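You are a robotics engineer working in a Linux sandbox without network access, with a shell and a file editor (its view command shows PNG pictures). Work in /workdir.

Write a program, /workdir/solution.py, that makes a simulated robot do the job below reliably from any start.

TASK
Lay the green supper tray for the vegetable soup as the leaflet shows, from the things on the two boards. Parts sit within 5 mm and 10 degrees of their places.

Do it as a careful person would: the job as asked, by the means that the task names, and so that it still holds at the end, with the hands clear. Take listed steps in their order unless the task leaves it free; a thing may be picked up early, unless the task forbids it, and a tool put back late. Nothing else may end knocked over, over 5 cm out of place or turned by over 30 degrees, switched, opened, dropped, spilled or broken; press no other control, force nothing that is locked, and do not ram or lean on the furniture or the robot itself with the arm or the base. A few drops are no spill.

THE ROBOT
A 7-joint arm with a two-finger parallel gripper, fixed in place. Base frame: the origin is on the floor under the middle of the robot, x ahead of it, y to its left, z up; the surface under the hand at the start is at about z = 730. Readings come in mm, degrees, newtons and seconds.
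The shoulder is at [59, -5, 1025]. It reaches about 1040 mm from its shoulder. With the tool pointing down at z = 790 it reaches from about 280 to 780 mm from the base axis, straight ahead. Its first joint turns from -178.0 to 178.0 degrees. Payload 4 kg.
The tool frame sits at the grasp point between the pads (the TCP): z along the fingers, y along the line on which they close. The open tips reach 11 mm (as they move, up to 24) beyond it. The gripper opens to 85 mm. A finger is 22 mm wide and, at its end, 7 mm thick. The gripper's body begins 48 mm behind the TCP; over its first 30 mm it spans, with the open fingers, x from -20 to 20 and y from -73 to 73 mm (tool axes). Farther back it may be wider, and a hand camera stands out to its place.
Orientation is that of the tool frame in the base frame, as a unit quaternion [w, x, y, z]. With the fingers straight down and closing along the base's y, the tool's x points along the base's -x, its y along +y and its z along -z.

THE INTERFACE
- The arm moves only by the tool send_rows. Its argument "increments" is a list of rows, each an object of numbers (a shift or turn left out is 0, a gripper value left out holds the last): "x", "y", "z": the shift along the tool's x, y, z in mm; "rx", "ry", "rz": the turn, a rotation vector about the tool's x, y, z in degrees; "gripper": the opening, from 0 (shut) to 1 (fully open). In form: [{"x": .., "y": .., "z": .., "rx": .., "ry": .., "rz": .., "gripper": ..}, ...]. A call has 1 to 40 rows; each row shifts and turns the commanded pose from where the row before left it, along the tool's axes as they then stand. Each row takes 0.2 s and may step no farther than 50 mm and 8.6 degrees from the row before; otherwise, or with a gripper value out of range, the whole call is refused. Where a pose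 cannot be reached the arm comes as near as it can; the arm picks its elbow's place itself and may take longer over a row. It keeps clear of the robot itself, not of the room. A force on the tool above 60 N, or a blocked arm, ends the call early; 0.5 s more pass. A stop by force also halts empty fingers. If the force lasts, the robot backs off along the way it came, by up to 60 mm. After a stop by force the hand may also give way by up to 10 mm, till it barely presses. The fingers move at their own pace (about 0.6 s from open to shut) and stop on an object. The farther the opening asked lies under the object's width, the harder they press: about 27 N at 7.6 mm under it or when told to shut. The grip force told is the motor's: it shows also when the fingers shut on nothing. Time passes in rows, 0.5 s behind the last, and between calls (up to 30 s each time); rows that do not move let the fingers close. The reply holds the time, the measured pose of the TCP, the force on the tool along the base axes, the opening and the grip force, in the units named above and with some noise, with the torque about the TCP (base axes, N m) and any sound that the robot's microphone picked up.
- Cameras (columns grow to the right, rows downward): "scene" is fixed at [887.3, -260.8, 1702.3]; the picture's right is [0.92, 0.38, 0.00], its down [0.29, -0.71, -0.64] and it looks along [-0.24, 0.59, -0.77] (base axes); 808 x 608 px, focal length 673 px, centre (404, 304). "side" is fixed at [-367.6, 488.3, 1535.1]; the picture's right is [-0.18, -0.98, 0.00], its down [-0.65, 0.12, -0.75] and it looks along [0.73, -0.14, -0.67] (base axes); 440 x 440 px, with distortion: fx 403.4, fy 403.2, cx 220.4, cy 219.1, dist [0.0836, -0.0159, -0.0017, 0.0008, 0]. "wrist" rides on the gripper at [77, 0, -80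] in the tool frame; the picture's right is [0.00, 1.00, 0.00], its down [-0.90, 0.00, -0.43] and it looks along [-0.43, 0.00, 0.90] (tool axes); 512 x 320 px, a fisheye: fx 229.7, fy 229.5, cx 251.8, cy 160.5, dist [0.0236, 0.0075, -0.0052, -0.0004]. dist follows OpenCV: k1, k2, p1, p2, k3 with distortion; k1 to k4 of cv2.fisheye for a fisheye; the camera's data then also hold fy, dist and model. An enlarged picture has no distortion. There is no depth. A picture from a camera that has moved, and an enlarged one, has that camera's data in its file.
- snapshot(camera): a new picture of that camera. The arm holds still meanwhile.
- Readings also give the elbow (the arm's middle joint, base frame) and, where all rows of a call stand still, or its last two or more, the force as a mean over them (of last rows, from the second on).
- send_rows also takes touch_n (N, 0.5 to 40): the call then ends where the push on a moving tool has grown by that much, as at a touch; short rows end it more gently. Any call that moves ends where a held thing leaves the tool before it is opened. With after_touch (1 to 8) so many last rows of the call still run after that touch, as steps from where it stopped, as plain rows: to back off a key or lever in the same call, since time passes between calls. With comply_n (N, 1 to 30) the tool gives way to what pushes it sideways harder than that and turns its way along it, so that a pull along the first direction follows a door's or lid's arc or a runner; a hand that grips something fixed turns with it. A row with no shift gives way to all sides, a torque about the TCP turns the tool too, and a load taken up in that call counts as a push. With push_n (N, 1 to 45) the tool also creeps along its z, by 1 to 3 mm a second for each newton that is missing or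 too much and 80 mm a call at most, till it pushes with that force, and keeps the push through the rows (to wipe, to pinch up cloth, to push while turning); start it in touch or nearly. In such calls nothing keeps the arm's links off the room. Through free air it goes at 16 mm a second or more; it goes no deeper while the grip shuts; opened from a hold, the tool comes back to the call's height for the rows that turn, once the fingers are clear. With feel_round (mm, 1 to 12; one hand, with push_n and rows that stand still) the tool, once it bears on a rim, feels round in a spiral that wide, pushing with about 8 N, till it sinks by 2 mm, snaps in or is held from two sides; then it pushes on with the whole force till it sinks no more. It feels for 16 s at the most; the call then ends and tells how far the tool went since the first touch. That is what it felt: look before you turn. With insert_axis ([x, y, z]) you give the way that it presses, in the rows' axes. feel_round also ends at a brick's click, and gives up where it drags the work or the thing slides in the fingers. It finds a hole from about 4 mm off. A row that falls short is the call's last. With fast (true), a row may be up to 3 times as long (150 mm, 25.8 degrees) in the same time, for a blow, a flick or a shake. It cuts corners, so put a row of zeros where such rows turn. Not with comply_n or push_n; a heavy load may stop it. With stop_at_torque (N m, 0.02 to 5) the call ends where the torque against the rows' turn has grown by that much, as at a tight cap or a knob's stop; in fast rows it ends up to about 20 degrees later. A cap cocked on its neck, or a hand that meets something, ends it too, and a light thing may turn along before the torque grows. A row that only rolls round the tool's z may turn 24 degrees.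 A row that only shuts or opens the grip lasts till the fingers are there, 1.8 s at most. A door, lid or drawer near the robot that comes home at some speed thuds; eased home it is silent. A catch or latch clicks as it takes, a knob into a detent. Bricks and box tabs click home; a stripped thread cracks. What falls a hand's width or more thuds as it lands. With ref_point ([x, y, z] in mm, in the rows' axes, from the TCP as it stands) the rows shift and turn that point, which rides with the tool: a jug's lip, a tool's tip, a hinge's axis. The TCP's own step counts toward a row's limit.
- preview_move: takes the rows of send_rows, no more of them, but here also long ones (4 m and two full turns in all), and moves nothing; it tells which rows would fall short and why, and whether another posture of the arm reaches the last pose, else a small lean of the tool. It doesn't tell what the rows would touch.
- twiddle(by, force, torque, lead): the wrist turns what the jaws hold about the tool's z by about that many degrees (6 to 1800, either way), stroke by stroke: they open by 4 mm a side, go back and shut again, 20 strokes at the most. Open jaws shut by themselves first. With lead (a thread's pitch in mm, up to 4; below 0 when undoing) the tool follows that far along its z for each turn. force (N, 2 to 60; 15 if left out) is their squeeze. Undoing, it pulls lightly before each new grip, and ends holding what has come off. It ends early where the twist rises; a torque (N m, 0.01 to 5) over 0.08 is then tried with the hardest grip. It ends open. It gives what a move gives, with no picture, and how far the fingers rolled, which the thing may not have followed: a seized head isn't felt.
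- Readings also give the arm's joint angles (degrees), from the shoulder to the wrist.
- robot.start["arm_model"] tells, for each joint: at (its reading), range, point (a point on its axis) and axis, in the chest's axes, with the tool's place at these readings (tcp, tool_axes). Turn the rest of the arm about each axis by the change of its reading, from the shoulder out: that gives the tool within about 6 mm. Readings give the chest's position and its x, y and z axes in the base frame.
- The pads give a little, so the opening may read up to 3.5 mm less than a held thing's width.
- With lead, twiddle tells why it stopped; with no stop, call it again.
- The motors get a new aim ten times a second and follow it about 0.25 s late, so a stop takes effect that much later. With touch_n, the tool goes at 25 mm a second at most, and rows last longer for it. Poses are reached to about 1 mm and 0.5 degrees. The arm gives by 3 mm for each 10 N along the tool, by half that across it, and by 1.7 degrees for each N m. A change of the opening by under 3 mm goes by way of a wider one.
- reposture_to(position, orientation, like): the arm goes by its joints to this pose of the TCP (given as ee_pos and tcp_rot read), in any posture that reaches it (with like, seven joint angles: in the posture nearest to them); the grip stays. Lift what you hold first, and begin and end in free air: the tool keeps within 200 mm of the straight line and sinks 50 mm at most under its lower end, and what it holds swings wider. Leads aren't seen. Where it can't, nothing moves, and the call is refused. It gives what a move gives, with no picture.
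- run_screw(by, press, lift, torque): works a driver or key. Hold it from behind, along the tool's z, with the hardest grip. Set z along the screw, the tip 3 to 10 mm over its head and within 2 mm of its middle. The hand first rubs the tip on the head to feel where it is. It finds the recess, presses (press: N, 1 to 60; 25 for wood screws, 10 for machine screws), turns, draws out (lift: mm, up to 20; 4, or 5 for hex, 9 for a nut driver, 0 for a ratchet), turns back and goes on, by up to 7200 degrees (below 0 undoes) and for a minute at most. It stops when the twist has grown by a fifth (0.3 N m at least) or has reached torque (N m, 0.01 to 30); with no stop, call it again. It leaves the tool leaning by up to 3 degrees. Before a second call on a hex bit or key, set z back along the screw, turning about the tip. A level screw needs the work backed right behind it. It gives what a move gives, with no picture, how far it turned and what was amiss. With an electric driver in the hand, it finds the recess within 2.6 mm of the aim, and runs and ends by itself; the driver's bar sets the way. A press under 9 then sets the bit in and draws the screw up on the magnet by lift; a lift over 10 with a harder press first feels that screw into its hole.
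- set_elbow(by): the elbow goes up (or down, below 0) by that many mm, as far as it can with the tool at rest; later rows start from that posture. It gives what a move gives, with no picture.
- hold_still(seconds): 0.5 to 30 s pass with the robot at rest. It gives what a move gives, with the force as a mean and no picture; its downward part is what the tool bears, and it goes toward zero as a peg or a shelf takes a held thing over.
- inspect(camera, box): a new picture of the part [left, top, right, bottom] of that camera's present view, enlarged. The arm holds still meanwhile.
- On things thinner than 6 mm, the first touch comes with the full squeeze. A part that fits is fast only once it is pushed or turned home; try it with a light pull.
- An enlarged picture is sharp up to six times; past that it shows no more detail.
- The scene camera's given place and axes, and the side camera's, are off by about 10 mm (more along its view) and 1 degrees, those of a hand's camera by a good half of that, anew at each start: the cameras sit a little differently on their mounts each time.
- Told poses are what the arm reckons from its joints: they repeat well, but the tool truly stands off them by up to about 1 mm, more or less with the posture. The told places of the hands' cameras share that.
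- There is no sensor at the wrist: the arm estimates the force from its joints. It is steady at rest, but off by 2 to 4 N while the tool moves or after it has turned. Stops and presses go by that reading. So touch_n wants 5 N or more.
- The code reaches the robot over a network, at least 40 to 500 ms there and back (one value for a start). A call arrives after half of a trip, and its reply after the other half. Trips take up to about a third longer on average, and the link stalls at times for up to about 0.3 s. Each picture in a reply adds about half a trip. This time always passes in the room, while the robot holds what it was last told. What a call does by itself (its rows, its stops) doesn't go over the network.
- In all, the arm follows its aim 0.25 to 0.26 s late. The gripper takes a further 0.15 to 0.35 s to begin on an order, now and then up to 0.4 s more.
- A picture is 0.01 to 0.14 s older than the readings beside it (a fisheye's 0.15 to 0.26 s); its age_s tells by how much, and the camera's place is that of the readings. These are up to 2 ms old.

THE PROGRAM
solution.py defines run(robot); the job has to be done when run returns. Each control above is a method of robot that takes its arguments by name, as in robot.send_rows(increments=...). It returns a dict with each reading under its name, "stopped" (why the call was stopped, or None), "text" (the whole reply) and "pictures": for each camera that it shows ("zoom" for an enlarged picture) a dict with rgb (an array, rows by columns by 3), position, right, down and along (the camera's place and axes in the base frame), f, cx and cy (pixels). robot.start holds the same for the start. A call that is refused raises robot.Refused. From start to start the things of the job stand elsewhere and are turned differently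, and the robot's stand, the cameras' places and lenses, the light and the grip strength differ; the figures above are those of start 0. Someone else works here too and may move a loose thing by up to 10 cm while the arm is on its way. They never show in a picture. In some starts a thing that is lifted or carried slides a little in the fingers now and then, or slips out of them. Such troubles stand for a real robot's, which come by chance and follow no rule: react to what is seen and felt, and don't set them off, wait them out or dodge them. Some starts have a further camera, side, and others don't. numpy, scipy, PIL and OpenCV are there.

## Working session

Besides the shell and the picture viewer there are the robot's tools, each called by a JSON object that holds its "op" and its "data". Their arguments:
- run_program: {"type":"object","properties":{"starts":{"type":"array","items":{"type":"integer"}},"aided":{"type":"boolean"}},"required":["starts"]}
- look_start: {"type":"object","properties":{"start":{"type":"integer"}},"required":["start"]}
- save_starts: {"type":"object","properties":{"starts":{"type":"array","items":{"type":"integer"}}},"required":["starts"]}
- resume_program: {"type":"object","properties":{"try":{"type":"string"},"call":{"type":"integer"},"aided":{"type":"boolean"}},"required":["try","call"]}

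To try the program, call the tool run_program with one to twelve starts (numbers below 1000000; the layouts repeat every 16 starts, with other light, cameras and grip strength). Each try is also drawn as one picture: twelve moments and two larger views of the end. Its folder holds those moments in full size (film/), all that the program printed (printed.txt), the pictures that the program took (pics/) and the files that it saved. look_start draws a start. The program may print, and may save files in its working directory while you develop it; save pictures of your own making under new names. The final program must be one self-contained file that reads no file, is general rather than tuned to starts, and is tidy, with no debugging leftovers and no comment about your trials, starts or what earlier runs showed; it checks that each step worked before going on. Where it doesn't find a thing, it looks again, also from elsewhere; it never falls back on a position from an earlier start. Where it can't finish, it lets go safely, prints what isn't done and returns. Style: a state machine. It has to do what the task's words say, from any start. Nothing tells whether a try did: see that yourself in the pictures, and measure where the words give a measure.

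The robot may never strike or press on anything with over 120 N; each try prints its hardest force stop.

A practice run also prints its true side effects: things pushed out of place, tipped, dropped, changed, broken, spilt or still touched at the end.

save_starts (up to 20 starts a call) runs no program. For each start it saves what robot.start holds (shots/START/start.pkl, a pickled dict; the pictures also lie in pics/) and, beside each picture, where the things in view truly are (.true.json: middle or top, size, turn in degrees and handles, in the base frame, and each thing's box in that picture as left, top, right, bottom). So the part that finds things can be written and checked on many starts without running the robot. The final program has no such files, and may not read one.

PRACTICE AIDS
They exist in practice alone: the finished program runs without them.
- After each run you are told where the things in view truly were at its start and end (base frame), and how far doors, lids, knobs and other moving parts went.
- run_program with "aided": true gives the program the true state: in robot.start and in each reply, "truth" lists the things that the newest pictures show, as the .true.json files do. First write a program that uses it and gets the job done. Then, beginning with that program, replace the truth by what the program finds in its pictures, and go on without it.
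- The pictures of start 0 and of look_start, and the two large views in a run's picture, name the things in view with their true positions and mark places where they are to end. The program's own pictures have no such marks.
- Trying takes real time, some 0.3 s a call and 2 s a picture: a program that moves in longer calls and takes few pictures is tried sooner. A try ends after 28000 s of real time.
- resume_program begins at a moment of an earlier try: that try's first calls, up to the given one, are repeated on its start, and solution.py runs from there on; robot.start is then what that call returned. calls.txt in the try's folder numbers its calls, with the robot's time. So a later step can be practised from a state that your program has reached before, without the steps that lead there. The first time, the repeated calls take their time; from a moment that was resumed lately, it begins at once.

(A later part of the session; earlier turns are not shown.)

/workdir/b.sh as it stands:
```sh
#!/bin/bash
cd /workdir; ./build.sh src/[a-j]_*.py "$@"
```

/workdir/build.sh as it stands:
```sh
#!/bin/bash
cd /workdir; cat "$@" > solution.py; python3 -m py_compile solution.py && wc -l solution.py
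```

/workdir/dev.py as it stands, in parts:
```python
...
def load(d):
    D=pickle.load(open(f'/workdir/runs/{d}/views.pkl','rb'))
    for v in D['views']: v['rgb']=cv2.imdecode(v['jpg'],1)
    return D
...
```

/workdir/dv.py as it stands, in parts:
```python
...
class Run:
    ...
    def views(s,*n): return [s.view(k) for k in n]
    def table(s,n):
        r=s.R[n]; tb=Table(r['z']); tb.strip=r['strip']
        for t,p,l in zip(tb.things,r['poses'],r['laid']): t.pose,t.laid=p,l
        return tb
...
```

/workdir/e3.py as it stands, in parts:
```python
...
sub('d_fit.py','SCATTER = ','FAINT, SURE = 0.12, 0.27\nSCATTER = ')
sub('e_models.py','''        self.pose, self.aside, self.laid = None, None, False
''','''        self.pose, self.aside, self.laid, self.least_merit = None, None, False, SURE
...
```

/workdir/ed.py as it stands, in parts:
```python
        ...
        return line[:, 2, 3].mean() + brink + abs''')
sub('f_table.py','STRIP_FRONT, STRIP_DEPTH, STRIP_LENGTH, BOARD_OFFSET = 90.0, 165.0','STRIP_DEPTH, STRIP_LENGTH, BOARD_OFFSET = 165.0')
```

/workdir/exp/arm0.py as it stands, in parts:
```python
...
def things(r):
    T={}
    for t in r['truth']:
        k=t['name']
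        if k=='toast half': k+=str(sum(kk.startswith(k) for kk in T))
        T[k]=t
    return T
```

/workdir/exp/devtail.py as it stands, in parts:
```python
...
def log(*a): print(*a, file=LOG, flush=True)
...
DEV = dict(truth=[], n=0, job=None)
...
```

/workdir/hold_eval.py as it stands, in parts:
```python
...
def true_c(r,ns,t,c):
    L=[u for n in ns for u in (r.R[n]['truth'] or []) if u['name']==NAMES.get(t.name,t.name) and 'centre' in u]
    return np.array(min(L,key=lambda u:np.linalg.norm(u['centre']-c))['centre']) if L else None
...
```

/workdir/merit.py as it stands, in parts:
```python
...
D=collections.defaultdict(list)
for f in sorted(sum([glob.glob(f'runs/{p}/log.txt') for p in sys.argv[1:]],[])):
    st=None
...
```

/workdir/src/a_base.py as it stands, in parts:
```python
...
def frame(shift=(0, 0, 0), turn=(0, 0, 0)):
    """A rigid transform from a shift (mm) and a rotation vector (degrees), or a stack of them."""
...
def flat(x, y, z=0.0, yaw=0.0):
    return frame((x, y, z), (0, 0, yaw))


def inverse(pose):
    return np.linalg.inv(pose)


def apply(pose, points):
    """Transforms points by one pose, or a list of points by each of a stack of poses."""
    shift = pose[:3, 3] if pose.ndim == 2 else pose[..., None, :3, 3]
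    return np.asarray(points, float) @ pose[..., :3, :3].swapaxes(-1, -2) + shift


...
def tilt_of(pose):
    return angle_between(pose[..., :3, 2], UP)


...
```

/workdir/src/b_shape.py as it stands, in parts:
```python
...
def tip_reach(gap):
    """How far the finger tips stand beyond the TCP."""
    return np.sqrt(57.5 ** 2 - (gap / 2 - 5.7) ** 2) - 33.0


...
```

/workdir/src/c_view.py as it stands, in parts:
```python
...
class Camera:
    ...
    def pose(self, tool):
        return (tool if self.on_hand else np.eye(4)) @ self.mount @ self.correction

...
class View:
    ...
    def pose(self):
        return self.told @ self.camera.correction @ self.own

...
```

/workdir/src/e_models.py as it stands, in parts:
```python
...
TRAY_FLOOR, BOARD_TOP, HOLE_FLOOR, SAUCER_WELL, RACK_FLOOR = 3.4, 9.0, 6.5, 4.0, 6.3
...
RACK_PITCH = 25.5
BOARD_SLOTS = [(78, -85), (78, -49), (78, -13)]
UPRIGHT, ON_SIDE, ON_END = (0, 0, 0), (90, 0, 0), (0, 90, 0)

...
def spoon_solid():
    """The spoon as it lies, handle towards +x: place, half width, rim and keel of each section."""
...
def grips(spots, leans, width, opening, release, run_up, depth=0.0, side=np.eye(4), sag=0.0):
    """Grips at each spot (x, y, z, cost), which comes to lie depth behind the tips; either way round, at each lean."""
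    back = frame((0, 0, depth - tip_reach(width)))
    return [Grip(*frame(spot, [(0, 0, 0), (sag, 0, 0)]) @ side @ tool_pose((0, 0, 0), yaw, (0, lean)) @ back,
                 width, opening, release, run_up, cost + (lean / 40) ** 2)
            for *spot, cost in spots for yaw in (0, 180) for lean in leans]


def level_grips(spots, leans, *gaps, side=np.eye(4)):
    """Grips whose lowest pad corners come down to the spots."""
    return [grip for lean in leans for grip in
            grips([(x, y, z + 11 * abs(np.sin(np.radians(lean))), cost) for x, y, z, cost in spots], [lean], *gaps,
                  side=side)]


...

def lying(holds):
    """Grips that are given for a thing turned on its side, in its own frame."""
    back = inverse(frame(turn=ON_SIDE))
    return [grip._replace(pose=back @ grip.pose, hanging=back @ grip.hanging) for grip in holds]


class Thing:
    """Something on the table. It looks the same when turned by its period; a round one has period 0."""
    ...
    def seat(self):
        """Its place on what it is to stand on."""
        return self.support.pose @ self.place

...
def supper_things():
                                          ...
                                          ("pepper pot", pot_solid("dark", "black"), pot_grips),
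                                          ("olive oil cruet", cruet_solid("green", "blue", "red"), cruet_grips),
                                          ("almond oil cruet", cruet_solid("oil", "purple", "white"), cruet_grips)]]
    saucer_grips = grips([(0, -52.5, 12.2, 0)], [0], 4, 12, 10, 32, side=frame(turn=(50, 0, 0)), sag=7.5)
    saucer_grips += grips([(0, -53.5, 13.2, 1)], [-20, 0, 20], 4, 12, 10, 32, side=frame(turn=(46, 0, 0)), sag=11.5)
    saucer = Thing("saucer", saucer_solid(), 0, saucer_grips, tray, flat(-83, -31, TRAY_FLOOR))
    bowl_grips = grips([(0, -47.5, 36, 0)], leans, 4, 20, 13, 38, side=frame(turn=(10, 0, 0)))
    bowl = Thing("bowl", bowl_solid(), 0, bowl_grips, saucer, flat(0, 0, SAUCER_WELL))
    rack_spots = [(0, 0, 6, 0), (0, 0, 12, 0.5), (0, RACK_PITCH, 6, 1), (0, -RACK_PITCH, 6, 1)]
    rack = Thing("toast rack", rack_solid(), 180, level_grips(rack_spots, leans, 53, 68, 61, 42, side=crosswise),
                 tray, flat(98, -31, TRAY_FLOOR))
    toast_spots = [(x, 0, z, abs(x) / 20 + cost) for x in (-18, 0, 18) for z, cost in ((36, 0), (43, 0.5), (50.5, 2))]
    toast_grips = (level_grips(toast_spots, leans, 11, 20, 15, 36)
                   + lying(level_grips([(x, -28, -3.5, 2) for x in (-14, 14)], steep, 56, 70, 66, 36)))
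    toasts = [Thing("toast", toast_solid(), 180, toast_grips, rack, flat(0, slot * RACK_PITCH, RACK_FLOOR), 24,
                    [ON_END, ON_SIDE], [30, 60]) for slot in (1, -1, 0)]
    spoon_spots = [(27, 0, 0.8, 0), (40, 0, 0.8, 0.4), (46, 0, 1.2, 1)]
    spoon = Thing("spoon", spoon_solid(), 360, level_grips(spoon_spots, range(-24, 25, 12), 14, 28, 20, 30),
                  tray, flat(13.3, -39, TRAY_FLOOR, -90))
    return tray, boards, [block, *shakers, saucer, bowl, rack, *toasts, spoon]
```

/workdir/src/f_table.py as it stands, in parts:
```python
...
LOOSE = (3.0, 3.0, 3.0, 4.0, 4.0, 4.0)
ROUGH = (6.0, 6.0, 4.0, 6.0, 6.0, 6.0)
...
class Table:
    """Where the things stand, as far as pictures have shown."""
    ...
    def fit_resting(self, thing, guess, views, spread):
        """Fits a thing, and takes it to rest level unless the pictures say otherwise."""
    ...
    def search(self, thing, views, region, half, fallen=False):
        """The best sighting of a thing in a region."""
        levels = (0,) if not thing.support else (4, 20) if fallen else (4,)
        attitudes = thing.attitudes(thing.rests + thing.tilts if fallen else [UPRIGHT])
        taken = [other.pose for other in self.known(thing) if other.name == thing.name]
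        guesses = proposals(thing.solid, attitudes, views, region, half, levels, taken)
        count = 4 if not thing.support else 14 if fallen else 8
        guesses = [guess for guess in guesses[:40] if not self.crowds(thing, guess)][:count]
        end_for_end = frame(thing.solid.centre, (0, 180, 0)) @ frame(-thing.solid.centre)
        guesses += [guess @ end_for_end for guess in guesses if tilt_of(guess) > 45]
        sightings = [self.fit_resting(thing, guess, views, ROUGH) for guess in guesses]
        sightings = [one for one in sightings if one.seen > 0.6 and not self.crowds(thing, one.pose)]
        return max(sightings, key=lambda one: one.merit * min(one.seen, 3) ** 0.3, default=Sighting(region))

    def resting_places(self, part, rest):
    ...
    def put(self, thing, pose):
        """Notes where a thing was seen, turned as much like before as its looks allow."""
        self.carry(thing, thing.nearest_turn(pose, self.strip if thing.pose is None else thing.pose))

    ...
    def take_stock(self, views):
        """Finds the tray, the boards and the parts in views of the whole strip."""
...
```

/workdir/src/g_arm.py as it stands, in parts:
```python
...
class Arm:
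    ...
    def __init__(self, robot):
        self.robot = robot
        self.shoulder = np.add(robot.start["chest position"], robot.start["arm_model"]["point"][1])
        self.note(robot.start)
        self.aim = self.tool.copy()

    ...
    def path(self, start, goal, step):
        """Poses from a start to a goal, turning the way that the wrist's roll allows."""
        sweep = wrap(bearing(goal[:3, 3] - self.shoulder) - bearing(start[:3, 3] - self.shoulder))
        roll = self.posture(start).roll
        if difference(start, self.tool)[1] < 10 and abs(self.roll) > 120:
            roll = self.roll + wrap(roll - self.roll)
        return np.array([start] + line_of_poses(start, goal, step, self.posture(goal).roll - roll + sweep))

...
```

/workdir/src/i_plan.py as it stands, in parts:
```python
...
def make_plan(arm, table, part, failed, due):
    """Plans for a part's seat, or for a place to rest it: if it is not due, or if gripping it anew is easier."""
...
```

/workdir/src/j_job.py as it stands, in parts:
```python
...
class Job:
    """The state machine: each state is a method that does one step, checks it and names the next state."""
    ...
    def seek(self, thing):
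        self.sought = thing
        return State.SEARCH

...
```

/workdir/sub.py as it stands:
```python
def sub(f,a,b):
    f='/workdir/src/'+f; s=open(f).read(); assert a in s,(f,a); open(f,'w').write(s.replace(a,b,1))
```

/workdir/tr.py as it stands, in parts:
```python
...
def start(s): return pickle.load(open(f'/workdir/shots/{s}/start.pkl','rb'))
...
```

View /workdir/viz/t.png

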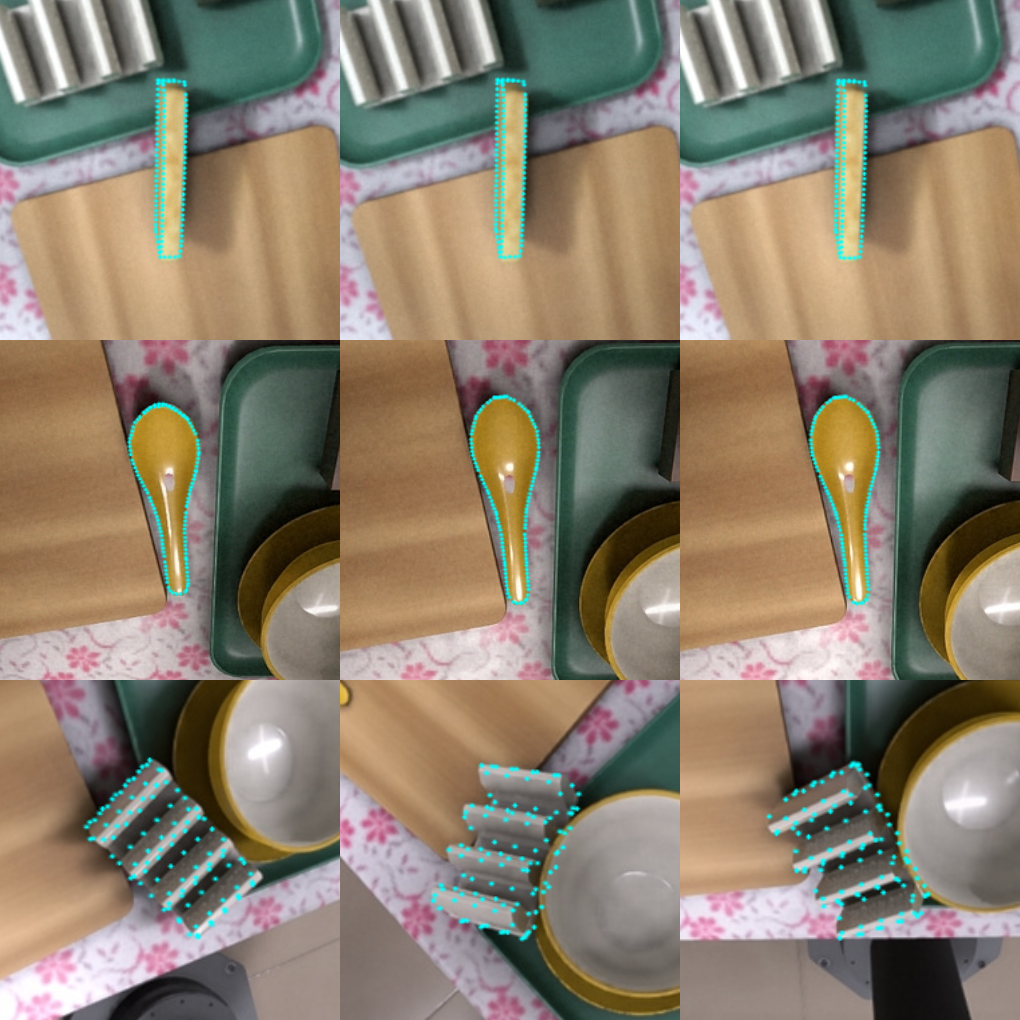

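```bash
cd /workdir && awk '/^DROP/{k++} k==1 && /=> insp|=> grasp|=> lift|^DROP|  search |stopped/{print NR": "$0; if(++c>=12) exit}' runs/021_start108/log.txt | cut -c1-200; python3 - <<'EOF'
from dv import *
r=Run('021_start108'); last=None
for n,R in enumerate(r.R):
    c=[t['centre'] for t in (R['truth'] or []) if t['name']=='bread plate']
    if c and c[0]!=last: print(n,R['state'],R['part'],c[0]); last=c[0]
EOF
python3 - <<'EOF'
from sub import sub
sub('e_models.py', """UPRIGHT, ON_SIDE, ON_END = (0, 0, 0), (90, 0, 0), (0, 90, 0)""", """UPRIGHT, ON_SIDE, ON_END, UPSIDE_DOWN = (0, 0, 0), (90, 0, 0), (0, 90, 0), (0, 180, 0)""")
sub('e_models.py', '''def lying(holds):
    """Grips that are given for a thing turned on its side, in its own frame."""
    back = inverse(frame(turn=ON_SIDE))
''', '''def lying(holds, rest=ON_SIDE):
    """Grips that are given for a thing that has turned over, in its own frame."""
    back = inverse(frame(turn=rest))
''')
sub('e_models.py', """    rack_spots = [(0, 0, 6, 0), (0, 0, 12, 0.5), (0, RACK_PITCH, 6, 1), (0, -RACK_PITCH, 6, 1)]
""", """    rack_spots = [(0, y, 6, (y / RACK_PITCH) ** 4) for y in (0, -25.5, 25.5, -38, 38)] + [(0, 0, 12, 0.5)]
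""")
sub('e_models.py', """for x in (-14, 14)], steep, 56, 70, 66, 36)))
""", """for x in (-14, 14)], steep, 56, 70, 66, 36))
                   + lying(grips([(x, 0, -20, 2) for x in (-24, 24)], (-45, 45), 11, 20, 15, 36), UPSIDE_DOWN))
""")
sub('e_models.py', """[ON_END, ON_SIDE], [30, 60])""", """[ON_END, ON_SIDE, UPSIDE_DOWN], [30, 60])""")
sub('e_models.py', """    spoon = Thing("spoon", spoon_solid(), 360, level_grips(spoon_spots, range(-24, 25, 12), 14, 28, 20, 30),
                  tray, flat(13.3, -39, TRAY_FLOOR, -90))
""", """    spoon_grips = (level_grips(spoon_spots, range(-24, 25, 12), 14, 28, 20, 30)
                   + level_grips([(12, 0, 2.5, 3), (27, 0, 2.5, 3), (46, 0, 2.5, 4)], [0], 14, 20, 20, 30)
                   + level_grips([(-32, 0, 10, 6)], [-24, 0, 24], 36, 44, 44, 30))
    spoon = Thing("spoon", spoon_solid(), 360, spoon_grips, tray, flat(13.3, -39, TRAY_FLOOR, -90))
""")
EOF
cat > t5.py <<'EOF'
from dv import *
for s,st in ((102,'inspect'),(103,'inspect'),(107,'search')):
    r=Run(f'021_start{s}'); L=open(r.d+'/log.txt').read().split('\n'); i=next(i for i,l in enumerate(L) if l.startswith('SKIP'))
    ns=[int(l.split()[1]) for l in L[:i] if l.startswith('    pic')]; ns=[n for n in ns if r.R[n]['state']=='search'][-5:]
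    V=r.views(*ns); tb=r.table(ns[-1]); p=tb.things[r.R[ns[-1]]['part']]; t0=time.time()
    g=tb.search(p,V,flat(*{102:(616,154),103:(396,380),107:(283,455)}[s],tb.z),(190,190),True); tb.put(p,g.pose); print(s,p.name,round(g.merit,2),p.centre,round(tilt_of(p.pose)),round(time.time()-t0,1))
    for k in range(3):
        t0=time.time(); pl=make_plan(r.arm,tb,p,[],True); A=p.pose@pl.grip.pose
        print('  cost',round(pl.cost,1),'lean',round(180-tilt_of(A)),apply(pl.grip.pose,(0,0,tip_reach(pl.grip.width))),pl.grip.opening,None if pl.aside is None else (apply(inverse(tb.strip),pl.aside[:3,3]),round(tilt_of(pl.aside))),round(time.time()-t0,1))
        if pl.aside is None: break
        p.pose=pl.aside
EOF
python3 t5.py
```

```text
468: DROP olive oil cruet 0.29 [177.4 151.   99.6]
483:       search olive oil cruet sup 0.43 fill 0.77 seen 5.0 [114.5 156.   17.9] tilt 91
502:   => inspect APPROACH cpu 1.3 cost 5.7 lean 45 strain 0.0 at [173.5 158.6  18.7] tilt 90 grip [ 1.4  7.7 57.2] TRUE err [2.2 1.1 1.2] yaw 0.0 tilt 90
514:   => grasp LIFT cpu 0.0  
525:   => lift CARRY cpu 0.4 hold change [-1.  -0.1  0.8] [ 0.8  0.6 -0.8] support  TRUE err [ 0.9 -0.3  3.6] yaw -0.0 tilt 90
557:     f 14 t268.8 z 83 err [-0.   0.8  6. ] [ 0.1 -0.3  0. ] F [1.4, 0.7, 1.5] gap 35.9 j [-11 -36  65 -58] {'touch_n': 6} stopped in row 14: the force on the tool changed by as much as was ask 
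589:   => inspect APPROACH cpu 0.9 cost 0.4 lean 15 strain 0.0 at [ 518.  -125.5   -0.3] tilt 0 grip [ 2.8  0.  54.4] TRUE err [ 1.  -0.6  0.5] yaw -0.0 tilt 0
602:   => grasp LIFT cpu 0.0  
610:   => lift CARRY cpu 0.2 hold change [-0.3  0.1 -0.3] [ 0.2 -0.3  0.1] support  TRUE err [ 1.7 -0.2  1.6] yaw -0.0 tilt 0
640:     f 13 t310.1 z 88 err [-0.3 -0.1  6.5] [ 0.1 -0.1  0. ] F [0.0, -1.8, -2.1] gap 35.6 j [  8  10  38 -58] {'touch_n': 6} stopped in row 13: the force on the tool changed by as much as was ask 
672:   => inspect APPROACH cpu 0.8 cost 1.3 lean 46 strain 0.1 at [-470.3   42.4    9.6] tilt 0 grip [ 50.3 -18.3  13.2] TRUE err [0.7 0.1 0.4] yaw 0.0 tilt 0
685:   => grasp LIFT cpu 0.0  
15 survey None [693.0, 432.0, 749.0]
116 lift 6 [696.0, 421.0, 748.0]
102 toast 0.37 [615.6 154.1 769.4] 170 1.3
  cost 5.7 lean 36 [-24.   0.  20.] 20 (array([-245.1,   38.1,   55.4]), 90) 20.5
  cost 4.0 lean 60 [ 0.   0.  48.5] 20 None 0.4
103 spoon 0.77 [395.9 378.8 743.3] 0 1.1
  cost 17.0 lean 24 [-32.    0.   14.5] 44 (array([270.5, -53.8,   8.3]), 0) 7.0
  cost 3.3 lean 0 [46.   0.   1.2] 28 None 0.2
107 toast rack 0.54 [282.2 453.9 762.1] 14 1.1
  cost 6.3 lean 24 [ 0.  38.   8.8] 68 (array([272.3, -58. ,   8.9]), 0) 4.8
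  cost 1.4 lean 0 [  0.  -25.5   6. ] 68 None 0.3
```

```bash
cd /workdir && cat > exp/resume.py <<'EOF'

# ======== resumed tries: the start needs pictures and the arm's model
_run = run
class Shim:
    def __init__(s, robot):
        s.__dict__['r'] = robot; st = dict(robot.start); st['pictures'] = {}
        st.setdefault('arm_model', pickle.load(open('/workdir/shots/0/start.pkl', 'rb'))['arm_model'] if os.path.exists('/workdir/shots/0/start.pkl') else ARM_MODEL)
        for c in ('scene', 'wrist', 'side'):
            try: st['pictures'].update(robot.snapshot(camera=c)['pictures'])
            except robot.Refused: pass
        s.__dict__['start'] = st
    def __getattr__(s, k): return getattr(s.r, k)
def run(robot): _run(Shim(robot))
EOF
python3 - <<'EOF'
import pickle, numpy as np
m=pickle.load(open('/workdir/shots/0/start.pkl','rb'))['arm_model']
s=open('/workdir/exp/resume.py').read().replace("pickle.load(open('/workdir/shots/0/start.pkl', 'rb'))['arm_model'] if os.path.exists('/workdir/shots/0/start.pkl') else ARM_MODEL", repr({'point':np.array(m['point']).tolist()}))
open('/workdir/exp/resume.py','w').write(s)
EOF
./b.sh exp/devtail.py exp/resume.py; head -3 runs/021_start102/calls.txt | cut -c1-150; for s in 102 103 107; do grep -A6 "^DROP" runs/021_start$s/log.txt | grep "^DROP\|^LOST" | tail -4| tr '\n' ';'; echo; done
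```

```text
1875 solution.py
1 0.2 s inspect
2 0.4 s inspect
3 0.6 s inspect
DROP toast 0.4 [320.3 -24.4  92.5];LOST toast t523.9;DROP toast 0.77 [165.5  49.2 100.6];LOST toast t657.4;
DROP toast 0.58 [259.4  -9.7  54.8];LOST toast t582.8;DROP spoon 0.77 [-115.8   -1.3  110.6];LOST spoon t817.6;
DROP almond oil cruet 0.31 [281.7  67.1  52.4];LOST almond oil cruet t265.7;DROP toast rack 0.37 [-122.7  -61.    88.7];LOST toast rack t407.5;
```

```bash
cd /workdir && for a in "102 523.9" "103 817.6" "107 407.5"; do set -- $a; awk -v t=$2 '$2>t+0.5{print; if(++c>=2) exit}' runs/021_start$1/calls.txt | cut -c1-80; done
```

```text
375 525.2 s send_rows
376 527.8 s send_rows
487 819.2 s send_rows
488 822.0 s send_rows
313 408.8 s send_rows
314 412.6 s send_rows
```

{"op": "resume_program", "data": {"try": "021_start102", "call": 375, "aided": true}}

```text
start 102: the program ran to its end; ended at 1115 s after 181 calls; force stops 0; side effects: none; picture: runs/022_start102/film.png
truly, at the start (base frame, mm): green supper tray middle [482.0, 279.0, 738.0], turned -43.0 degrees; cruet block middle [745.0, 122.0, 752.0], turned -45.0 degrees; olive oil cruet middle [793.0, 302.0, 788.0], turned 5.0 degrees; salt pot middle [634.0, 65.0, 769.0], turned 15.0 degrees; pepper pot middle [611.0, -20.0, 760.0], turned -15.0 degrees; almond oil cruet middle [839.0, -86.0, 788.0], turned 46.0 degrees; yellow saucer middle [206.0, 658.0, 749.0], turned -32.0 degrees; yellow bowl middle [405.0, 603.0, 757.0], turned -165.0 degrees; toast rack middle [219.0, 418.0, 754.0], turned 136.0 degrees; toast half middle [708.0, -60.0, 768.0], turned -45.0 degrees; toast half middle [734.0, -35.0, 768.0], turned -45.0 degrees; toast half middle [759.0, -10.0, 768.0], turned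 -45.0 degrees; yellow spoon middle [150.0, 515.0, 750.0], turned -52.0 degrees; beech board middle [713.0, 55.0, 742.0], turned -45.0 degrees
truly, at the end (base frame, mm): green supper tray middle [482.0, 279.0, 738.0], turned -43.0 degrees; cruet block middle [530.0, 330.0, 747.0], turned -43.0 degrees; olive oil cruet middle [478.0, 380.0, 798.0], turned 86.0 degrees; salt pot middle [528.0, 346.0, 775.0], turned 85.0 degrees; pepper pot middle [547.0, 312.0, 770.0], turned 25.0 degrees; almond oil cruet middle [583.0, 280.0, 798.0], turned -135.0 degrees; yellow saucer middle [400.0, 312.0, 744.0], turned -20.0 degrees; yellow bowl middle [399.0, 313.0, 765.0], turned 156.0 degrees; toast rack middle [533.0, 190.0, 749.0], turned 137.0 degrees; toast half middle [616.0, 154.0, 770.0], turned 119.0 degrees; toast half middle [734.0, -35.0, 768.0], turned -45.0 degrees; toast half middle [759.0, -10.0, 768.0], turned -45.0 degrees; yellow spoon middle [150.0, 515.0, 750.0], turned -52.0 degrees; bread slice middle [710.0, 438.0, 769.0]; soup spoon middle [603.0, 522.0, 768.0], turned -48.0 degrees; bread plate middle [693.0, 432.0, 749.0], turned -45.0 degrees
Not done, as the salt pot could not be put in its place: salt pot, pepper pot, saucer, bowl, toast, toast, toast, spoon.
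real 857 {'survey': 1, 'search': 5, 'inspect': 9, 'grasp': 2, 'put_back': 2}
```

{"op": "resume_program", "data": {"try": "021_start103", "call": 487, "aided": true}}

```text
start 103: the program ran to its end; ended at 1386 s after 120 calls; force stops 0; side effects: none; picture: runs/023_start103/film.png
truly, at the start (base frame, mm): green supper tray middle [512.0, 234.0, 738.0], turned -45.0 degrees; cruet block middle [850.0, 93.0, 750.0], turned 148.0 degrees; olive oil cruet middle [701.0, 48.0, 797.0], turned 92.0 degrees; salt pot middle [621.0, -47.0, 761.0], turned 82.0 degrees; pepper pot middle [810.0, 251.0, 760.0], turned -122.0 degrees; almond oil cruet middle [643.0, 26.0, 797.0], turned -133.0 degrees; yellow saucer middle [194.0, 643.0, 746.0], turned 124.0 degrees; yellow bowl middle [370.0, 487.0, 766.0], turned -34.0 degrees; toast rack middle [310.0, 397.0, 754.0], turned 56.0 degrees; toast half middle [746.0, -100.0, 768.0], turned -45.0 degrees; toast half middle [771.0, -74.0, 768.0], turned -45.0 degrees; toast half middle [797.0, -49.0, 768.0], turned -45.0 degrees; yellow spoon middle [200.0, 468.0, 750.0], turned -34.0 degrees; beech board middle [751.0, 16.0, 742.0], turned -45.0 degrees
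truly, at the end (base frame, mm): green supper tray middle [513.0, 234.0, 738.0], turned -45.0 degrees; cruet block middle [560.0, 283.0, 747.0], turned 135.0 degrees; olive oil cruet middle [509.0, 335.0, 798.0], turned 133.0 degrees; salt pot middle [543.0, 301.0, 770.0], turned 115.0 degrees; pepper pot middle [577.0, 264.0, 770.0], turned -71.0 degrees; almond oil cruet middle [613.0, 230.0, 798.0], turned -113.0 degrees; yellow saucer middle [432.0, 270.0, 744.0], turned 134.0 degrees; yellow bowl middle [432.0, 270.0, 765.0], turned -57.0 degrees; toast rack middle [561.0, 143.0, 749.0], turned 136.0 degrees; toast half middle [542.0, 125.0, 769.0], turned -45.0 degrees; toast half middle [561.0, 143.0, 769.0], turned -45.0 degrees; toast half middle [577.0, 161.0, 769.0], turned -44.0 degrees; yellow spoon middle [396.0, 380.0, 741.0], turned -131.0 degrees; soup spoon middle [1015.0, 53.0, 741.0], turned 37.0 degrees; napkin middle [1110.0, -42.0, 732.0], its own corners [[1009.0, -45.0, 731.0], [1013.0, -50.0, 732.0], [1016.0, -46.0, 733.0], [1015.0, -44.0, 734.0]], 27% lying open; soup bowl middle [885.0, -201.0, 758.0], turned -36.0 degrees
Not done, as the salt pot was not found within reach: salt pot, pepper pot, toast rack, toast, toast, toast, spoon.
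real 828 {'survey': 1, 'inspect': 7, 'search': 6}
```

{"op": "resume_program", "data": {"try": "021_start107", "call": 313, "aided": true}}

```text
start 107: the program ran to its end; ended at 855 s after 359 calls; force stops 0; side effects: none; picture: runs/024_start107/film.png
truly, at the start (base frame, mm): green supper tray middle [438.0, 386.0, 738.0], turned -45.0 degrees; cruet block middle [666.0, 259.0, 752.0], turned 57.0 degrees; olive oil cruet middle [722.0, -39.0, 788.0], turned -112.0 degrees; salt pot middle [549.0, 182.0, 769.0], turned -45.0 degrees; pepper pot middle [821.0, 138.0, 769.0], turned -106.0 degrees; almond oil cruet middle [730.0, 202.0, 797.0], turned 136.0 degrees; yellow saucer middle [162.0, 765.0, 749.0], turned 150.0 degrees; yellow bowl middle [318.0, 656.0, 766.0], turned 3.0 degrees; toast rack middle [231.0, 493.0, 754.0], turned -22.0 degrees; toast half middle [675.0, 42.0, 768.0], turned -45.0 degrees; toast half middle [701.0, 67.0, 768.0], turned -45.0 degrees; toast half middle [726.0, 93.0, 768.0], turned -45.0 degrees; yellow spoon middle [115.0, 602.0, 750.0], turned -39.0 degrees; beech board middle [203.0, 622.0, 734.0], turned -39.0 degrees
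truly, at the end (base frame, mm): green supper tray middle [438.0, 386.0, 738.0], turned -45.0 degrees; cruet block middle [488.0, 434.0, 747.0], turned 135.0 degrees; olive oil cruet middle [436.0, 485.0, 798.0], turned -53.0 degrees; salt pot middle [471.0, 451.0, 770.0], turned -18.0 degrees; pepper pot middle [505.0, 418.0, 770.0], turned -58.0 degrees; almond oil cruet middle [540.0, 382.0, 798.0], turned 154.0 degrees; yellow saucer middle [359.0, 423.0, 744.0], turned 160.0 degrees; yellow bowl middle [359.0, 424.0, 765.0], turned -36.0 degrees; toast rack middle [485.0, 294.0, 749.0], turned -45.0 degrees; toast half middle [466.0, 277.0, 769.0], turned -45.0 degrees; toast half middle [484.0, 294.0, 769.0], turned -45.0 degrees; toast half middle [502.0, 312.0, 769.0], turned -45.0 degrees; yellow spoon middle [422.0, 350.0, 745.0], turned -135.0 degrees; bread plate middle [657.0, 538.0, 749.0], turned -45.0 degrees; bread slice middle [675.0, 544.0, 769.0]; soup spoon middle [567.0, 628.0, 768.0], turned -48.0 degrees
The tray is laid.
real 774 {'survey': 1, 'inspect': 10, 'grasp': 10, 'release': 9, 'put_back': 1, 'lost': 1, 'search': 1, 'review': 1}
```

```bash
cd /workdir && ./b.sh; for d in 022_start102 023_start103; do echo == $d; grep -n "TRUE err" runs/$d/log.txt | head -16 | cut -c1-110; grep -n "=> \|  search " runs/$d/log.txt | grep -v "choose INS" | sed -n '15,40p' | cut -c1-170; done
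```

```text
1791 solution.py
== 022_start102
41:   tray TRUE err [ 1.5  1.5 -1.6] yaw -0.3 tilt 0
42:   cruet block TRUE err [ 0.3  0.2 -1.7] yaw -0.5 tilt 0
43:   salt pot TRUE err [  31.1 -130.4   -6.7] yaw 0.0 tilt 0
44:   pepper pot TRUE err [-60.7  37.   -1.1] yaw -0.0 tilt 0
45:   olive oil cruet TRUE err [ 0.8 -0.1 -1.2] yaw 0.0 tilt 0
46:   almond oil cruet TRUE err [ 0.9 -0.1 -1.1] yaw 0.0 tilt 0
47:   bowl TRUE err [ 1.4 -0.8  0.5] yaw 0.0 tilt 0
48:   toast rack TRUE err [ 0.5 -0.6 -1.3] yaw -0.6 tilt 0
49:   toast TRUE err [-1.3 -3.7  3.6] yaw 6.4 tilt 171
50:   toast TRUE err [  6.8 -11.8 -10. ] yaw 11.8 tilt 0
51:   toast TRUE err [-13.  -11.6 -10.2] yaw 22.6 tilt 0
52:   spoon TRUE err [-24.8 -15.7  -7.6] yaw 0.5 tilt 23 
114:  => inspect SEARCH cpu 67.1  TRUE err [-7.6  1.3 17.1] yaw -0.0 tilt 0
175:  => inspect APPROACH cpu 58.2 cost 3.8 lean 21 strain 0.0 at [-32.4  58.7  71.8] tilt 140 grip [-3.   5.3
181:  => approach INSPECT cpu 0.1  TRUE err [ 3.6 -0.7  7.6] yaw 0.0 tilt 0
207:  => inspect SEARCH cpu 65.4  TRUE err [ 4.7 -1.5  5.6] yaw -0.0 tilt 0
39:      search spoon sup 0.81 fill 0.77 seen 0.7 [-404.1  -91.    13.1] tilt 0
40:  => survey CHOOSE cpu 20.1 z 729.3 
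54:  => choose SEARCH cpu 0.0  
77:      search saucer sup 0.36 fill 0.42 seen 1.9 [-75.7 -34.9  12.5] tilt 0
85:      search salt pot sup 0.31 fill 0.55 seen 4.9 [-25.7  63.5  58.3] tilt 110
91:      search pepper pot sup 0.26 fill 0.55 seen 5.8 [18.1 56.5 51.1] tilt 46
96:  => search CHOOSE cpu 7.3  
105:      search salt pot sup 0.34 fill 0.79 seen 2.3 [-26.   71.5  42.9] tilt 129
114:  => inspect SEARCH cpu 67.1  TRUE err [-7.6  1.3 17.1] yaw -0.0 tilt 0
124:      search salt pot sup 0.29 fill 0.53 seen 4.6 [-15.5  70.8  49.5] tilt 136
129:      search cruet block sup 0.34 fill 0.35 seen 2.7 [ 4.8 69.5 16. ] tilt 0
133:      search pepper pot sup 0.24 fill 0.61 seen 3.3 [25.8 84.4 39.7] tilt 131
144:      search toast sup 0.23 fill 0.43 seen 4.1 [189.1   2.7  40.4] tilt 8
145:  => search CHOOSE cpu 7.5  
154:      search salt pot sup 0.16 fill 0.56 seen 3.0 [ 66.4 167.8  28.6] tilt 114
159:      search cruet block sup 0.26 fill 0.25 seen 1.9 [-14.9  54.1  36. ] tilt 1
165:      search pepper pot sup 0.24 fill 0.52 seen 1.7 [32.9 78.2 40. ] tilt 0
174:      search toast sup 0.23 fill 0.54 seen 1.2 [220.5   5.8  22.9] tilt 60
175:  => inspect APPROACH cpu 58.2 cost 3.8 lean 21 strain 0.0 at [-32.4  58.7  71.8] tilt 140 grip [-3.   5.3 31.5] ASIDE [-328.4  -23.2   24.7] 90 TRUE err [ 3.6 -0.7  
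181:  => approach INSPECT cpu 0.1  TRUE err [ 3.6 -0.7  7.6] yaw 0.0 tilt 0
188:      search salt pot sup 0.38 fill 0.75 seen 2.0 [-30.1  64.9  44. ] tilt 117
194:      search pepper pot sup 0.30 fill 0.51 seen 2.5 [19.9 62.5 47.6] tilt 59
201:      search bowl sup 0.26 fill 0.71 seen 3.0 [-76.3 -33.8  34.6] tilt 0
206:      search toast sup 0.19 fill 0.49 seen 1.1 [226.4   3.9  23. ] tilt 92
207:  => inspect SEARCH cpu 65.4  TRUE err [ 4.7 -1.5  5.6] yaw -0.0 tilt 0
217:      search salt pot sup 0.31 fill 0.54 seen 4.3 [-29.4  61.   48.9] tilt 62
== 023_start103
41:   tray TRUE err [ 0.1 -0.1 -0.8] yaw 0.3 tilt 0
42:   cruet block TRUE err [ 0.4 -1.2 -0.6] yaw 0.2 tilt 0
43:   salt pot TRUE err [ 443.7 -273.4   -0.4] yaw 0.0 tilt 0
44:   pepper pot TRUE err [-344.2   31.4  -15.7] yaw -0.0 tilt 0
45:   olive oil cruet TRUE err [-0.1 -1.3 -0.3] yaw 0.0 tilt 0
46:   almond oil cruet TRUE err [-0.3 -0.7 -0.1] yaw 0.0 tilt 0
47:   saucer TRUE err [-0.2 -0.8 -1.9] yaw 0.0 tilt 0
48:   bowl TRUE err [ 0.3 -0.1 -0.4] yaw 0.0 tilt 0
49:   toast rack TRUE err [135.8 187.1   5.1] yaw -88.6 tilt 0
50:   toast TRUE err [-0.8  1.9 -5.4] yaw -0.4 tilt 0
51:   toast TRUE err [-1.2  0.9 -5.2] yaw 0.1 tilt 0
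52:   toast TRUE err [-1.8  1.1 -5.3] yaw -0.2 tilt 0
53:   spoon TRUE err [-0.3 -1.2  2.7] yaw 0.5 tilt 23 
66:  => inspect INSPECT cpu 3.7  TRUE err [ 573.1 -228.3    1.9] yaw 0.0 tilt 0
77:  => inspect SEARCH cpu 78.3  TRUE err [ 576.  -228.5    5.4] yaw 0.0 tilt 0
104:  => inspect SEARCH cpu 94.9  TRUE err [ 660.4 -284.3   -7.9] yaw 0.0 tilt 0
39:      search spoon sup 0.71 fill 0.75 seen 4.8 [-178.4    4.1   13.7] tilt 0
40:  => survey CHOOSE cpu 28.2 z 730.1 
65:      search salt pot sup 0.36 fill 0.68 seen 3.0 [542.5 309.1  41.8] tilt 65
66:  => inspect INSPECT cpu 3.7  TRUE err [ 573.1 -228.3    1.9] yaw 0.0 tilt 0
76:      search salt pot sup 0.45 fill 0.90 seen 3.0 [644.6 333.6  37. ] tilt 150
77:  => inspect SEARCH cpu 78.3  TRUE err [ 576.  -228.5    5.4] yaw 0.0 tilt 0
93:      search salt pot sup 0.50 fill 0.91 seen 5.0 [644.8 331.8  30.7] tilt 150
94:  => search CHOOSE cpu 3.8  
104:  => inspect SEARCH cpu 94.9  TRUE err [ 660.4 -284.3   -7.9] yaw 0.0 tilt 0
117:      search salt pot sup 0.43 fill 0.87 seen 5.0 [643.8 333.9  31.3] tilt 150
118:  => search CHOOSE cpu 3.8  
128:  => inspect SEARCH cpu 86.1  TRUE err [ 660.4 -285.5   -6.7] yaw -0.0 tilt 0
140:      search salt pot sup 0.36 fill 0.86 seen 5.0 [644.5 334.6  36.1] tilt 30
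141:  => search CHOOSE cpu 3.3  
151:  => inspect SEARCH cpu 76.7  TRUE err [ 662.1 -283.4   -2.1] yaw 0.0 tilt 0
163:      search salt pot sup 0.35 fill 0.60 seen 5.0 [632.7 331.4  12.3] tilt 93
164:  => search CHOOSE cpu 3.5  
174:      search salt pot sup 0.47 fill 0.90 seen 3.0 [644.  333.4  30.6] tilt 150
175:  => inspect SEARCH cpu 81.6  TRUE err [ 661.1 -284.4   -9.3] yaw 0.0 tilt 0
187:      search salt pot sup 0.40 fill 0.87 seen 5.0 [644.5 333.2  32.5] tilt 150
188:  => search CHOOSE cpu 3.1  
198:  => inspect SEARCH cpu 79.9  TRUE err [ 660.6 -285.    -6.9] yaw -0.0 tilt 0
200:  => search GIVE_UP cpu 0.0  
203:  => give_up END cpu 0.0  
```

```bash
cd /workdir && grep -n "=> insp\|=> lift\|=> grasp\|=> put\|=> lost\|=> verify\|  search \|left the tool" runs/024_start107/log.txt | sed -n '16,40p' | cut -c1-200
```

```text
70:  => inspect APPROACH cpu 1.3 cost 0.0 lean 0 strain 0.0 at [27.  64.9  9.4] tilt 0 grip [ 0.  0. 26.] TRUE err [-0.3  0.1 -1.1] yaw 0.0 tilt 0
83:  => grasp LIFT cpu 0.0  
91:  => lift CARRY cpu 0.3 hold change [ 0.5 -0.8  0.6] [0.2 0.1 0. ] support  TRUE err [-0.5  0.8 -1.8] yaw 0.0 tilt 0
146:  => verify CHOOSE cpu 0.7 offset [0.9 0.3] [-0.6  0.5  0. ] TRUE err [-1.2  0.8 -1.4] yaw -0.0 tilt 0
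168:  => inspect APPROACH cpu 1.3 cost 0.0 lean 10 strain 0.0 at [-73.8 -26.7   7.7] tilt 0 grip [41.1 23.7 36. ] TRUE err [-1.3  0.5 -1.2] yaw 0.0 tilt 0
181:  => grasp LIFT cpu 0.0  
189:  => lift CARRY cpu 0.2 hold change [-0.   0.  -0.8] [ 0.9 -0.   0. ] support  TRUE err [-0.8  0.5 -0.9] yaw 0.0 tilt 1
239:  => verify CHOOSE cpu 0.7 offset [0.8 0.3] [-0.6  0.4  0.5] TRUE err [-0.9 -0.4 -1.5] yaw 0.0 tilt 0
255:  => inspect APPROACH cpu 10.5 cost 6.2 lean 24 strain 0.0 at [-156.7  -62.1   18.6] tilt 14 grip [ 0.  38.   8.8] ASIDE [272.3 -58.    8.8] 0 TRUE err [-1.5  0.2 -1.7] yaw 0.3 tilt 14
268:  => grasp LIFT cpu 0.0  
276:  => lift CARRY cpu 0.2 hold change [-0.6  0.4  0.3] [ 0.1 -0.  -0.2] support  TRUE err [-0.6 -0.  -0.7] yaw 0.3 tilt 14
312:  => verify CHOOSE cpu 0.2 offset [0.9 0.2] [0.7 0.4 0.2] TRUE err [-0.2 -0.2 -0.9] yaw 0.2 tilt 0
325:  => inspect APPROACH cpu 0.9 cost 1.2 lean 0 strain 0.0 at [272.8 -58.3   8.9] tilt 0 grip [  0.  -25.5   6. ] TRUE err [-0.7 -0.6 -0.9] yaw 0.2 tilt 0
338:  => grasp LIFT cpu 0.0  
346:  => lift CARRY cpu 0.2 hold change [ 0.7  0.5 -0. ] [ 0.   0.1 -0. ] support  TRUE err [-0.2  0.4 -1.3] yaw 0.1 tilt 0
392:  => verify CHOOSE cpu 0.6 offset [1.3 0.2] [ 1.2 -0.1  0. ] TRUE err [-0.6 -0.2 -1.9] yaw 0.1 tilt 0
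404:  => inspect APPROACH cpu 0.9 cost 1.3 lean 0 strain 0.0 at [411.4 -12.9   9. ] tilt 0 grip [ 0.  0. 36.] TRUE err [ 0.2 -0.6 -1.4] yaw -0.3 tilt 0
417:  => grasp LIFT cpu 0.0  
425:  => lift CARRY cpu 0.2 hold change [-0.2 -0.2  0.3] [ 0.9 -0.1  0.1] support  TRUE err [ 0.  -0.2 -1.2] yaw -0.1 tilt 1
477:  => verify CHOOSE cpu 0.7 offset [1.5 0.7] [-1.  -1.2 -0.1] TRUE err [-0.5 -0.1 -1.9] yaw -0.3 tilt 0
488:  => inspect APPROACH cpu 0.6 cost 0.1 lean 0 strain 0.0 at [411.3 -85.    9.1] tilt 0 grip [ 0.  0. 36.] TRUE err [ 1.  -1.2 -1.2] yaw 0.0 tilt 0
501:  => grasp LIFT cpu 0.0  
509:  => lift CARRY cpu 0.2 hold change [-0.9 -0.2  0.3] [ 1.  -0.1  0.1] support  TRUE err [ 0.8  0.2 -1. ] yaw 0.1 tilt 1
562:  => verify CHOOSE cpu 0.8 offset [1.4 0.7] [-1.3 -0.4 -0. ] TRUE err [-0.4 -0.2 -1.5] yaw -0.4 tilt 0
572:  => inspect APPROACH cpu 1.1 cost 2.9 lean 15 strain 0.0 at [411.3 -48.7   9.1] tilt 0 grip [ 0.   0.  53.3] TRUE err [ 0.2 -0.2 -1.3] yaw 0.0 tilt 0
```

```bash
cd /workdir && python3 - <<'EOF'
from sub import sub
sub('f_table.py', '''        """The best sighting of a thing in a region."""
''', '''        """The best sighting of a thing in a region, or in its own seat."""
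''')
sub('f_table.py', """        sightings = [self.fit_resting(thing, guess, views, ROUGH) for guess in guesses]
""", """        sightings = [self.fit_resting(thing, guess, views, ROUGH) for guess in guesses]
        if thing.support and thing.support.pose is not None:
            sightings.append(self.fit_resting(thing, thing.seat, views, LOOSE))
""")
EOF
cat > t6.py <<'EOF'
from hold_eval import *
for d in ('022_start102','023_start103','024_start107'):
    r=Run(d); ns=[n for n,R in enumerate(r.R) if R['state']=='survey'][3:]; V=r.views(*ns); n=ns[-1]+1
    tb=Table(r.R[n]['z']); tb.strip=r.R[n]['strip']; tb.take_stock(V)
    print(d,[(t.name[:6],None if t.pose is None else round(float(np.linalg.norm((t.centre-true_c(r,ns,t,t.centre))[:2])))) for t in tb.parts if t.pose is None or true_c(r,ns,t,t.centre) is not None])
EOF
python3 t6.py; cat det4.py | head -20; (time python3 det4.py 16 17 18 19 20 21 22 23 24 25 26 27 28 29 30 31) 2>&1 | cut -c1-200 | tail -24
```

```text
022_start102 [('cruet ', 0), ('salt p', 1), ('pepper', 1), ('olive ', 1), ('almond', 1), ('saucer', None), ('bowl', 2), ('toast ', 1), ('toast', 20), ('toast', 1), ('toast', 6), ('spoon', 29)]
023_start103 [('cruet ', 2), ('salt p', 1), ('pepper', 1), ('olive ', 2), ('almond', 1), ('saucer', 1), ('bowl', 1), ('toast ', 232), ('toast', 4), ('toast', 2), ('toast', 1), ('spoon', 2)]
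024_start107 [('cruet ', 1), ('salt p', 2), ('pepper', 1), ('olive ', 0), ('almond', 1), ('saucer', 1), ('bowl', 1), ('toast ', 10), ('toast', 0), ('toast', 1), ('toast', 0), ('spoon', 1)]
from col1 import *
NAME={'tray':'green supper tray','saucer':'yellow saucer','bowl':'yellow bowl','spoon':'yellow spoon'}
def err(t,pose,P):
    ks=[k for k in P if k.startswith({'toast':'toast half'}.get(t.name,NAME.get(t.name,t.name)))]
    c=lambda p: apply(p,t.solid.centre); k=min(ks,key=lambda k:np.linalg.norm(c(P[k][1])-c(pose)))
    return c(pose)-c(P[k][1]),wrap(bearing(pose[:3,0])-bearing(P[k][1][:3,0]),t.period or .01),P[k][2]
if __name__=='__main__':
  for s in map(int,sys.argv[1:]):
    V,T,z,arm=survey(s); P=truthposes(T); F=P['green supper tray'][1]; tb=Table(z); t0=time.time(); tb.strip=flat(*F[:2,3],z,bearing(F[:3,0]))@flat(12,-15,0,4)
    ok=tb.take_stock(V)
    print(s,ok,np.round(apply(inverse(F),tb.strip[:3,3])[:2]),round(bearing(tb.strip[:3,0])),' '.join('--' if t.pose is None else f"{np.hypot(*err(t,t.pose,P)[0][:2]):.0f},{abs(err(t,t.pose,P)[1]):.0f}" for t in tb.things),[round(apply(inverse(F),b.centre)[0]) for b in tb.boards if b.pose is not None],round(time.time()-t0),flush=True)
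    pickle.dump([t.pose for t in tb.things],open(f'/tmp/poses{s}.pkl','wb'))
16 True [ -0. -14.] -44 2,0 3,0 1,0 1,0 1,0 0,0 1,0 1,0 1,0 1,0 1,0 1,0 1,0 1,0 1,0 [-328, 327] 18
17 True [-15.  13.] -88 1,0 2,0 1,0 0,0 1,0 0,0 1,0 0,0 1,0 1,0 1,0 1,0 1,0 0,0 0,0 [-378, 334] 19
18 True [-10.   0.] -91 1,0 1,0 1,0 1,0 1,0 0,0 1,0 2,0 1,0 1,0 0,0 0,0 1,0 1,0 0,0 [-363, 332] 17
19 True [ 5. -8.] -46 1,0 2,0 1,0 0,0 1,0 1,0 0,0 1,0 1,0 1,0 1,0 1,0 1,0 0,0 1,0 [-322, 336] 18
20 True [2. 1.] -45 0,0 2,0 1,0 1,0 0,0 1,0 1,0 1,0 0,0 0,0 1,0 1,0 0,0 1,0 0,0 [-325, 330] 18
21 True [-5.  9.] -48 3,1 4,0 2,0 2,0 3,0 4,0 3,0 2,0 2,0 2,0 2,0 2,0 3,1 2,1 3,0 [-346, 329] 20
22 True [-5.  0.] -44 1,0 2,0 1,0 0,0 0,0 1,0 1,0 1,0 1,0 0,0 0,0 0,0 1,0 1,0 1,0 [-337, 322] 17
23 True [-6. 14.] -46 2,0 3,0 2,0 2,1 2,0 1,0 1,0 1,0 2,0 1,0 1,0 1,0 1,0 2,0 1,0 [-345, 325] 21
24 True [  1. -17.] -44 1,0 2,0 0,0 0,0 1,0 1,0 0,0 1,0 2,0 1,0 1,0 0,0 1,0 0,0 0,0 [-336, 339] 24
25 True [ 0. -1.] -44 1,0 2,0 1,0 2,0 1,0 2,0 2,0 1,0 2,0 2,0 1,0 1,0 2,0 1,0 0,0 [-344, 347] 26
26 True [-5. 10.] -91 1,0 2,0 0,0 0,0 1,0 1,0 0,0 1,0 0,0 0,0 0,0 0,0 0,0 1,0 1,0 [-339, 324] 24
27 True [-1.  4.] -44 1,0 3,0 1,0 1,0 1,0 2,0 2,0 1,0 0,0 1,0 0,0 2,0 1,0 1,0 1,0 [-334, 332] 20
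28 True [-8.  7.] -44 2,0 2,0 0,0 1,0 1,0 1,0 2,0 1,0 1,0 1,0 1,0 0,0 0,0 1,0 1,0 [-346, 324] 27
29 True [-4. 20.] -91 2,0 3,0 1,0 1,0 0,0 1,0 1,0 1,0 1,0 2,0 1,0 1,0 2,0 1,0 1,0 [-330, 319] 27
30 True [0. 2.] -44 1,0 3,0 1,0 0,0 0,0 0,0 0,0 0,0 2,0 1,0 1,0 1,0 1,0 1,0 1,0 [-327, 328] 19
31 True [ 6. -0.] -48 2,0 3,0 1,0 1,0 1,0 1,0 0,0 2,0 1,0 1,0 0,0 1,0 0,0 1,0 2,0 [-337, 354] 20

real	5m39.162s
user	10m31.061s
sys	0m2.984s
```

```bash
cd /workdir && cat > mkres.py <<'EOF'
# usage: mkres.py run:time ... -> exp/resume2.py restores the table as known at the first picture after the LOST state at that time
from dv import *
import sys
S={}
for a in sys.argv[1:]:
    d,t=a.split(':'); r=Run(d); L=open(r.d+'/log.txt').read().split('\n'); i=next(i for i,l in enumerate(L) if l.startswith('LOST') and l.endswith('t'+t))
    n=next(int(l.split()[1]) for l in L[i:] if l.startswith('    pic')); R=r.R[n]
    S[float(t)]=dict(z=float(R['z']),strip=R['strip'].tolist(),poses=[None if p is None else p.tolist() for p in R['poses']],laid=[bool(x) for x in R['laid']],part=R['part'],cams={k:(c.correction.tolist(),np.array(c.white).tolist()) for k,c in r.cams.items()})
open('exp/resume2.py','w').write(open('exp/resume.py').read()+f'''
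SAVED = {S!r}
def restore(s):
    DEV.update(job=s, state='survey'); t = s.robot.start['time']; D = SAVED[min(SAVED, key=lambda k: abs(k - t))]; s.table.z, s.table.strip = D['z'], np.array(D['strip'])
    for q, p, l in zip(s.table.things, D['poses'], D['laid']): q.pose, q.laid = None if p is None else np.array(p), l
    for c in [s.eyes.wrist, *s.eyes.fixed]: c.correction, c.white = np.array(D['cams'][c.name][0]), np.array(D['cams'][c.name][1], np.float32)
    s.part = s.table.things[D['part']]
    return s.seek(s.part)
Job.survey = restore
''')
EOF
python3 mkres.py 021_start102:523.9 021_start103:817.6 && ./b.sh exp/devtail.py exp/resume2.py
```

```text
1886 solution.py
```

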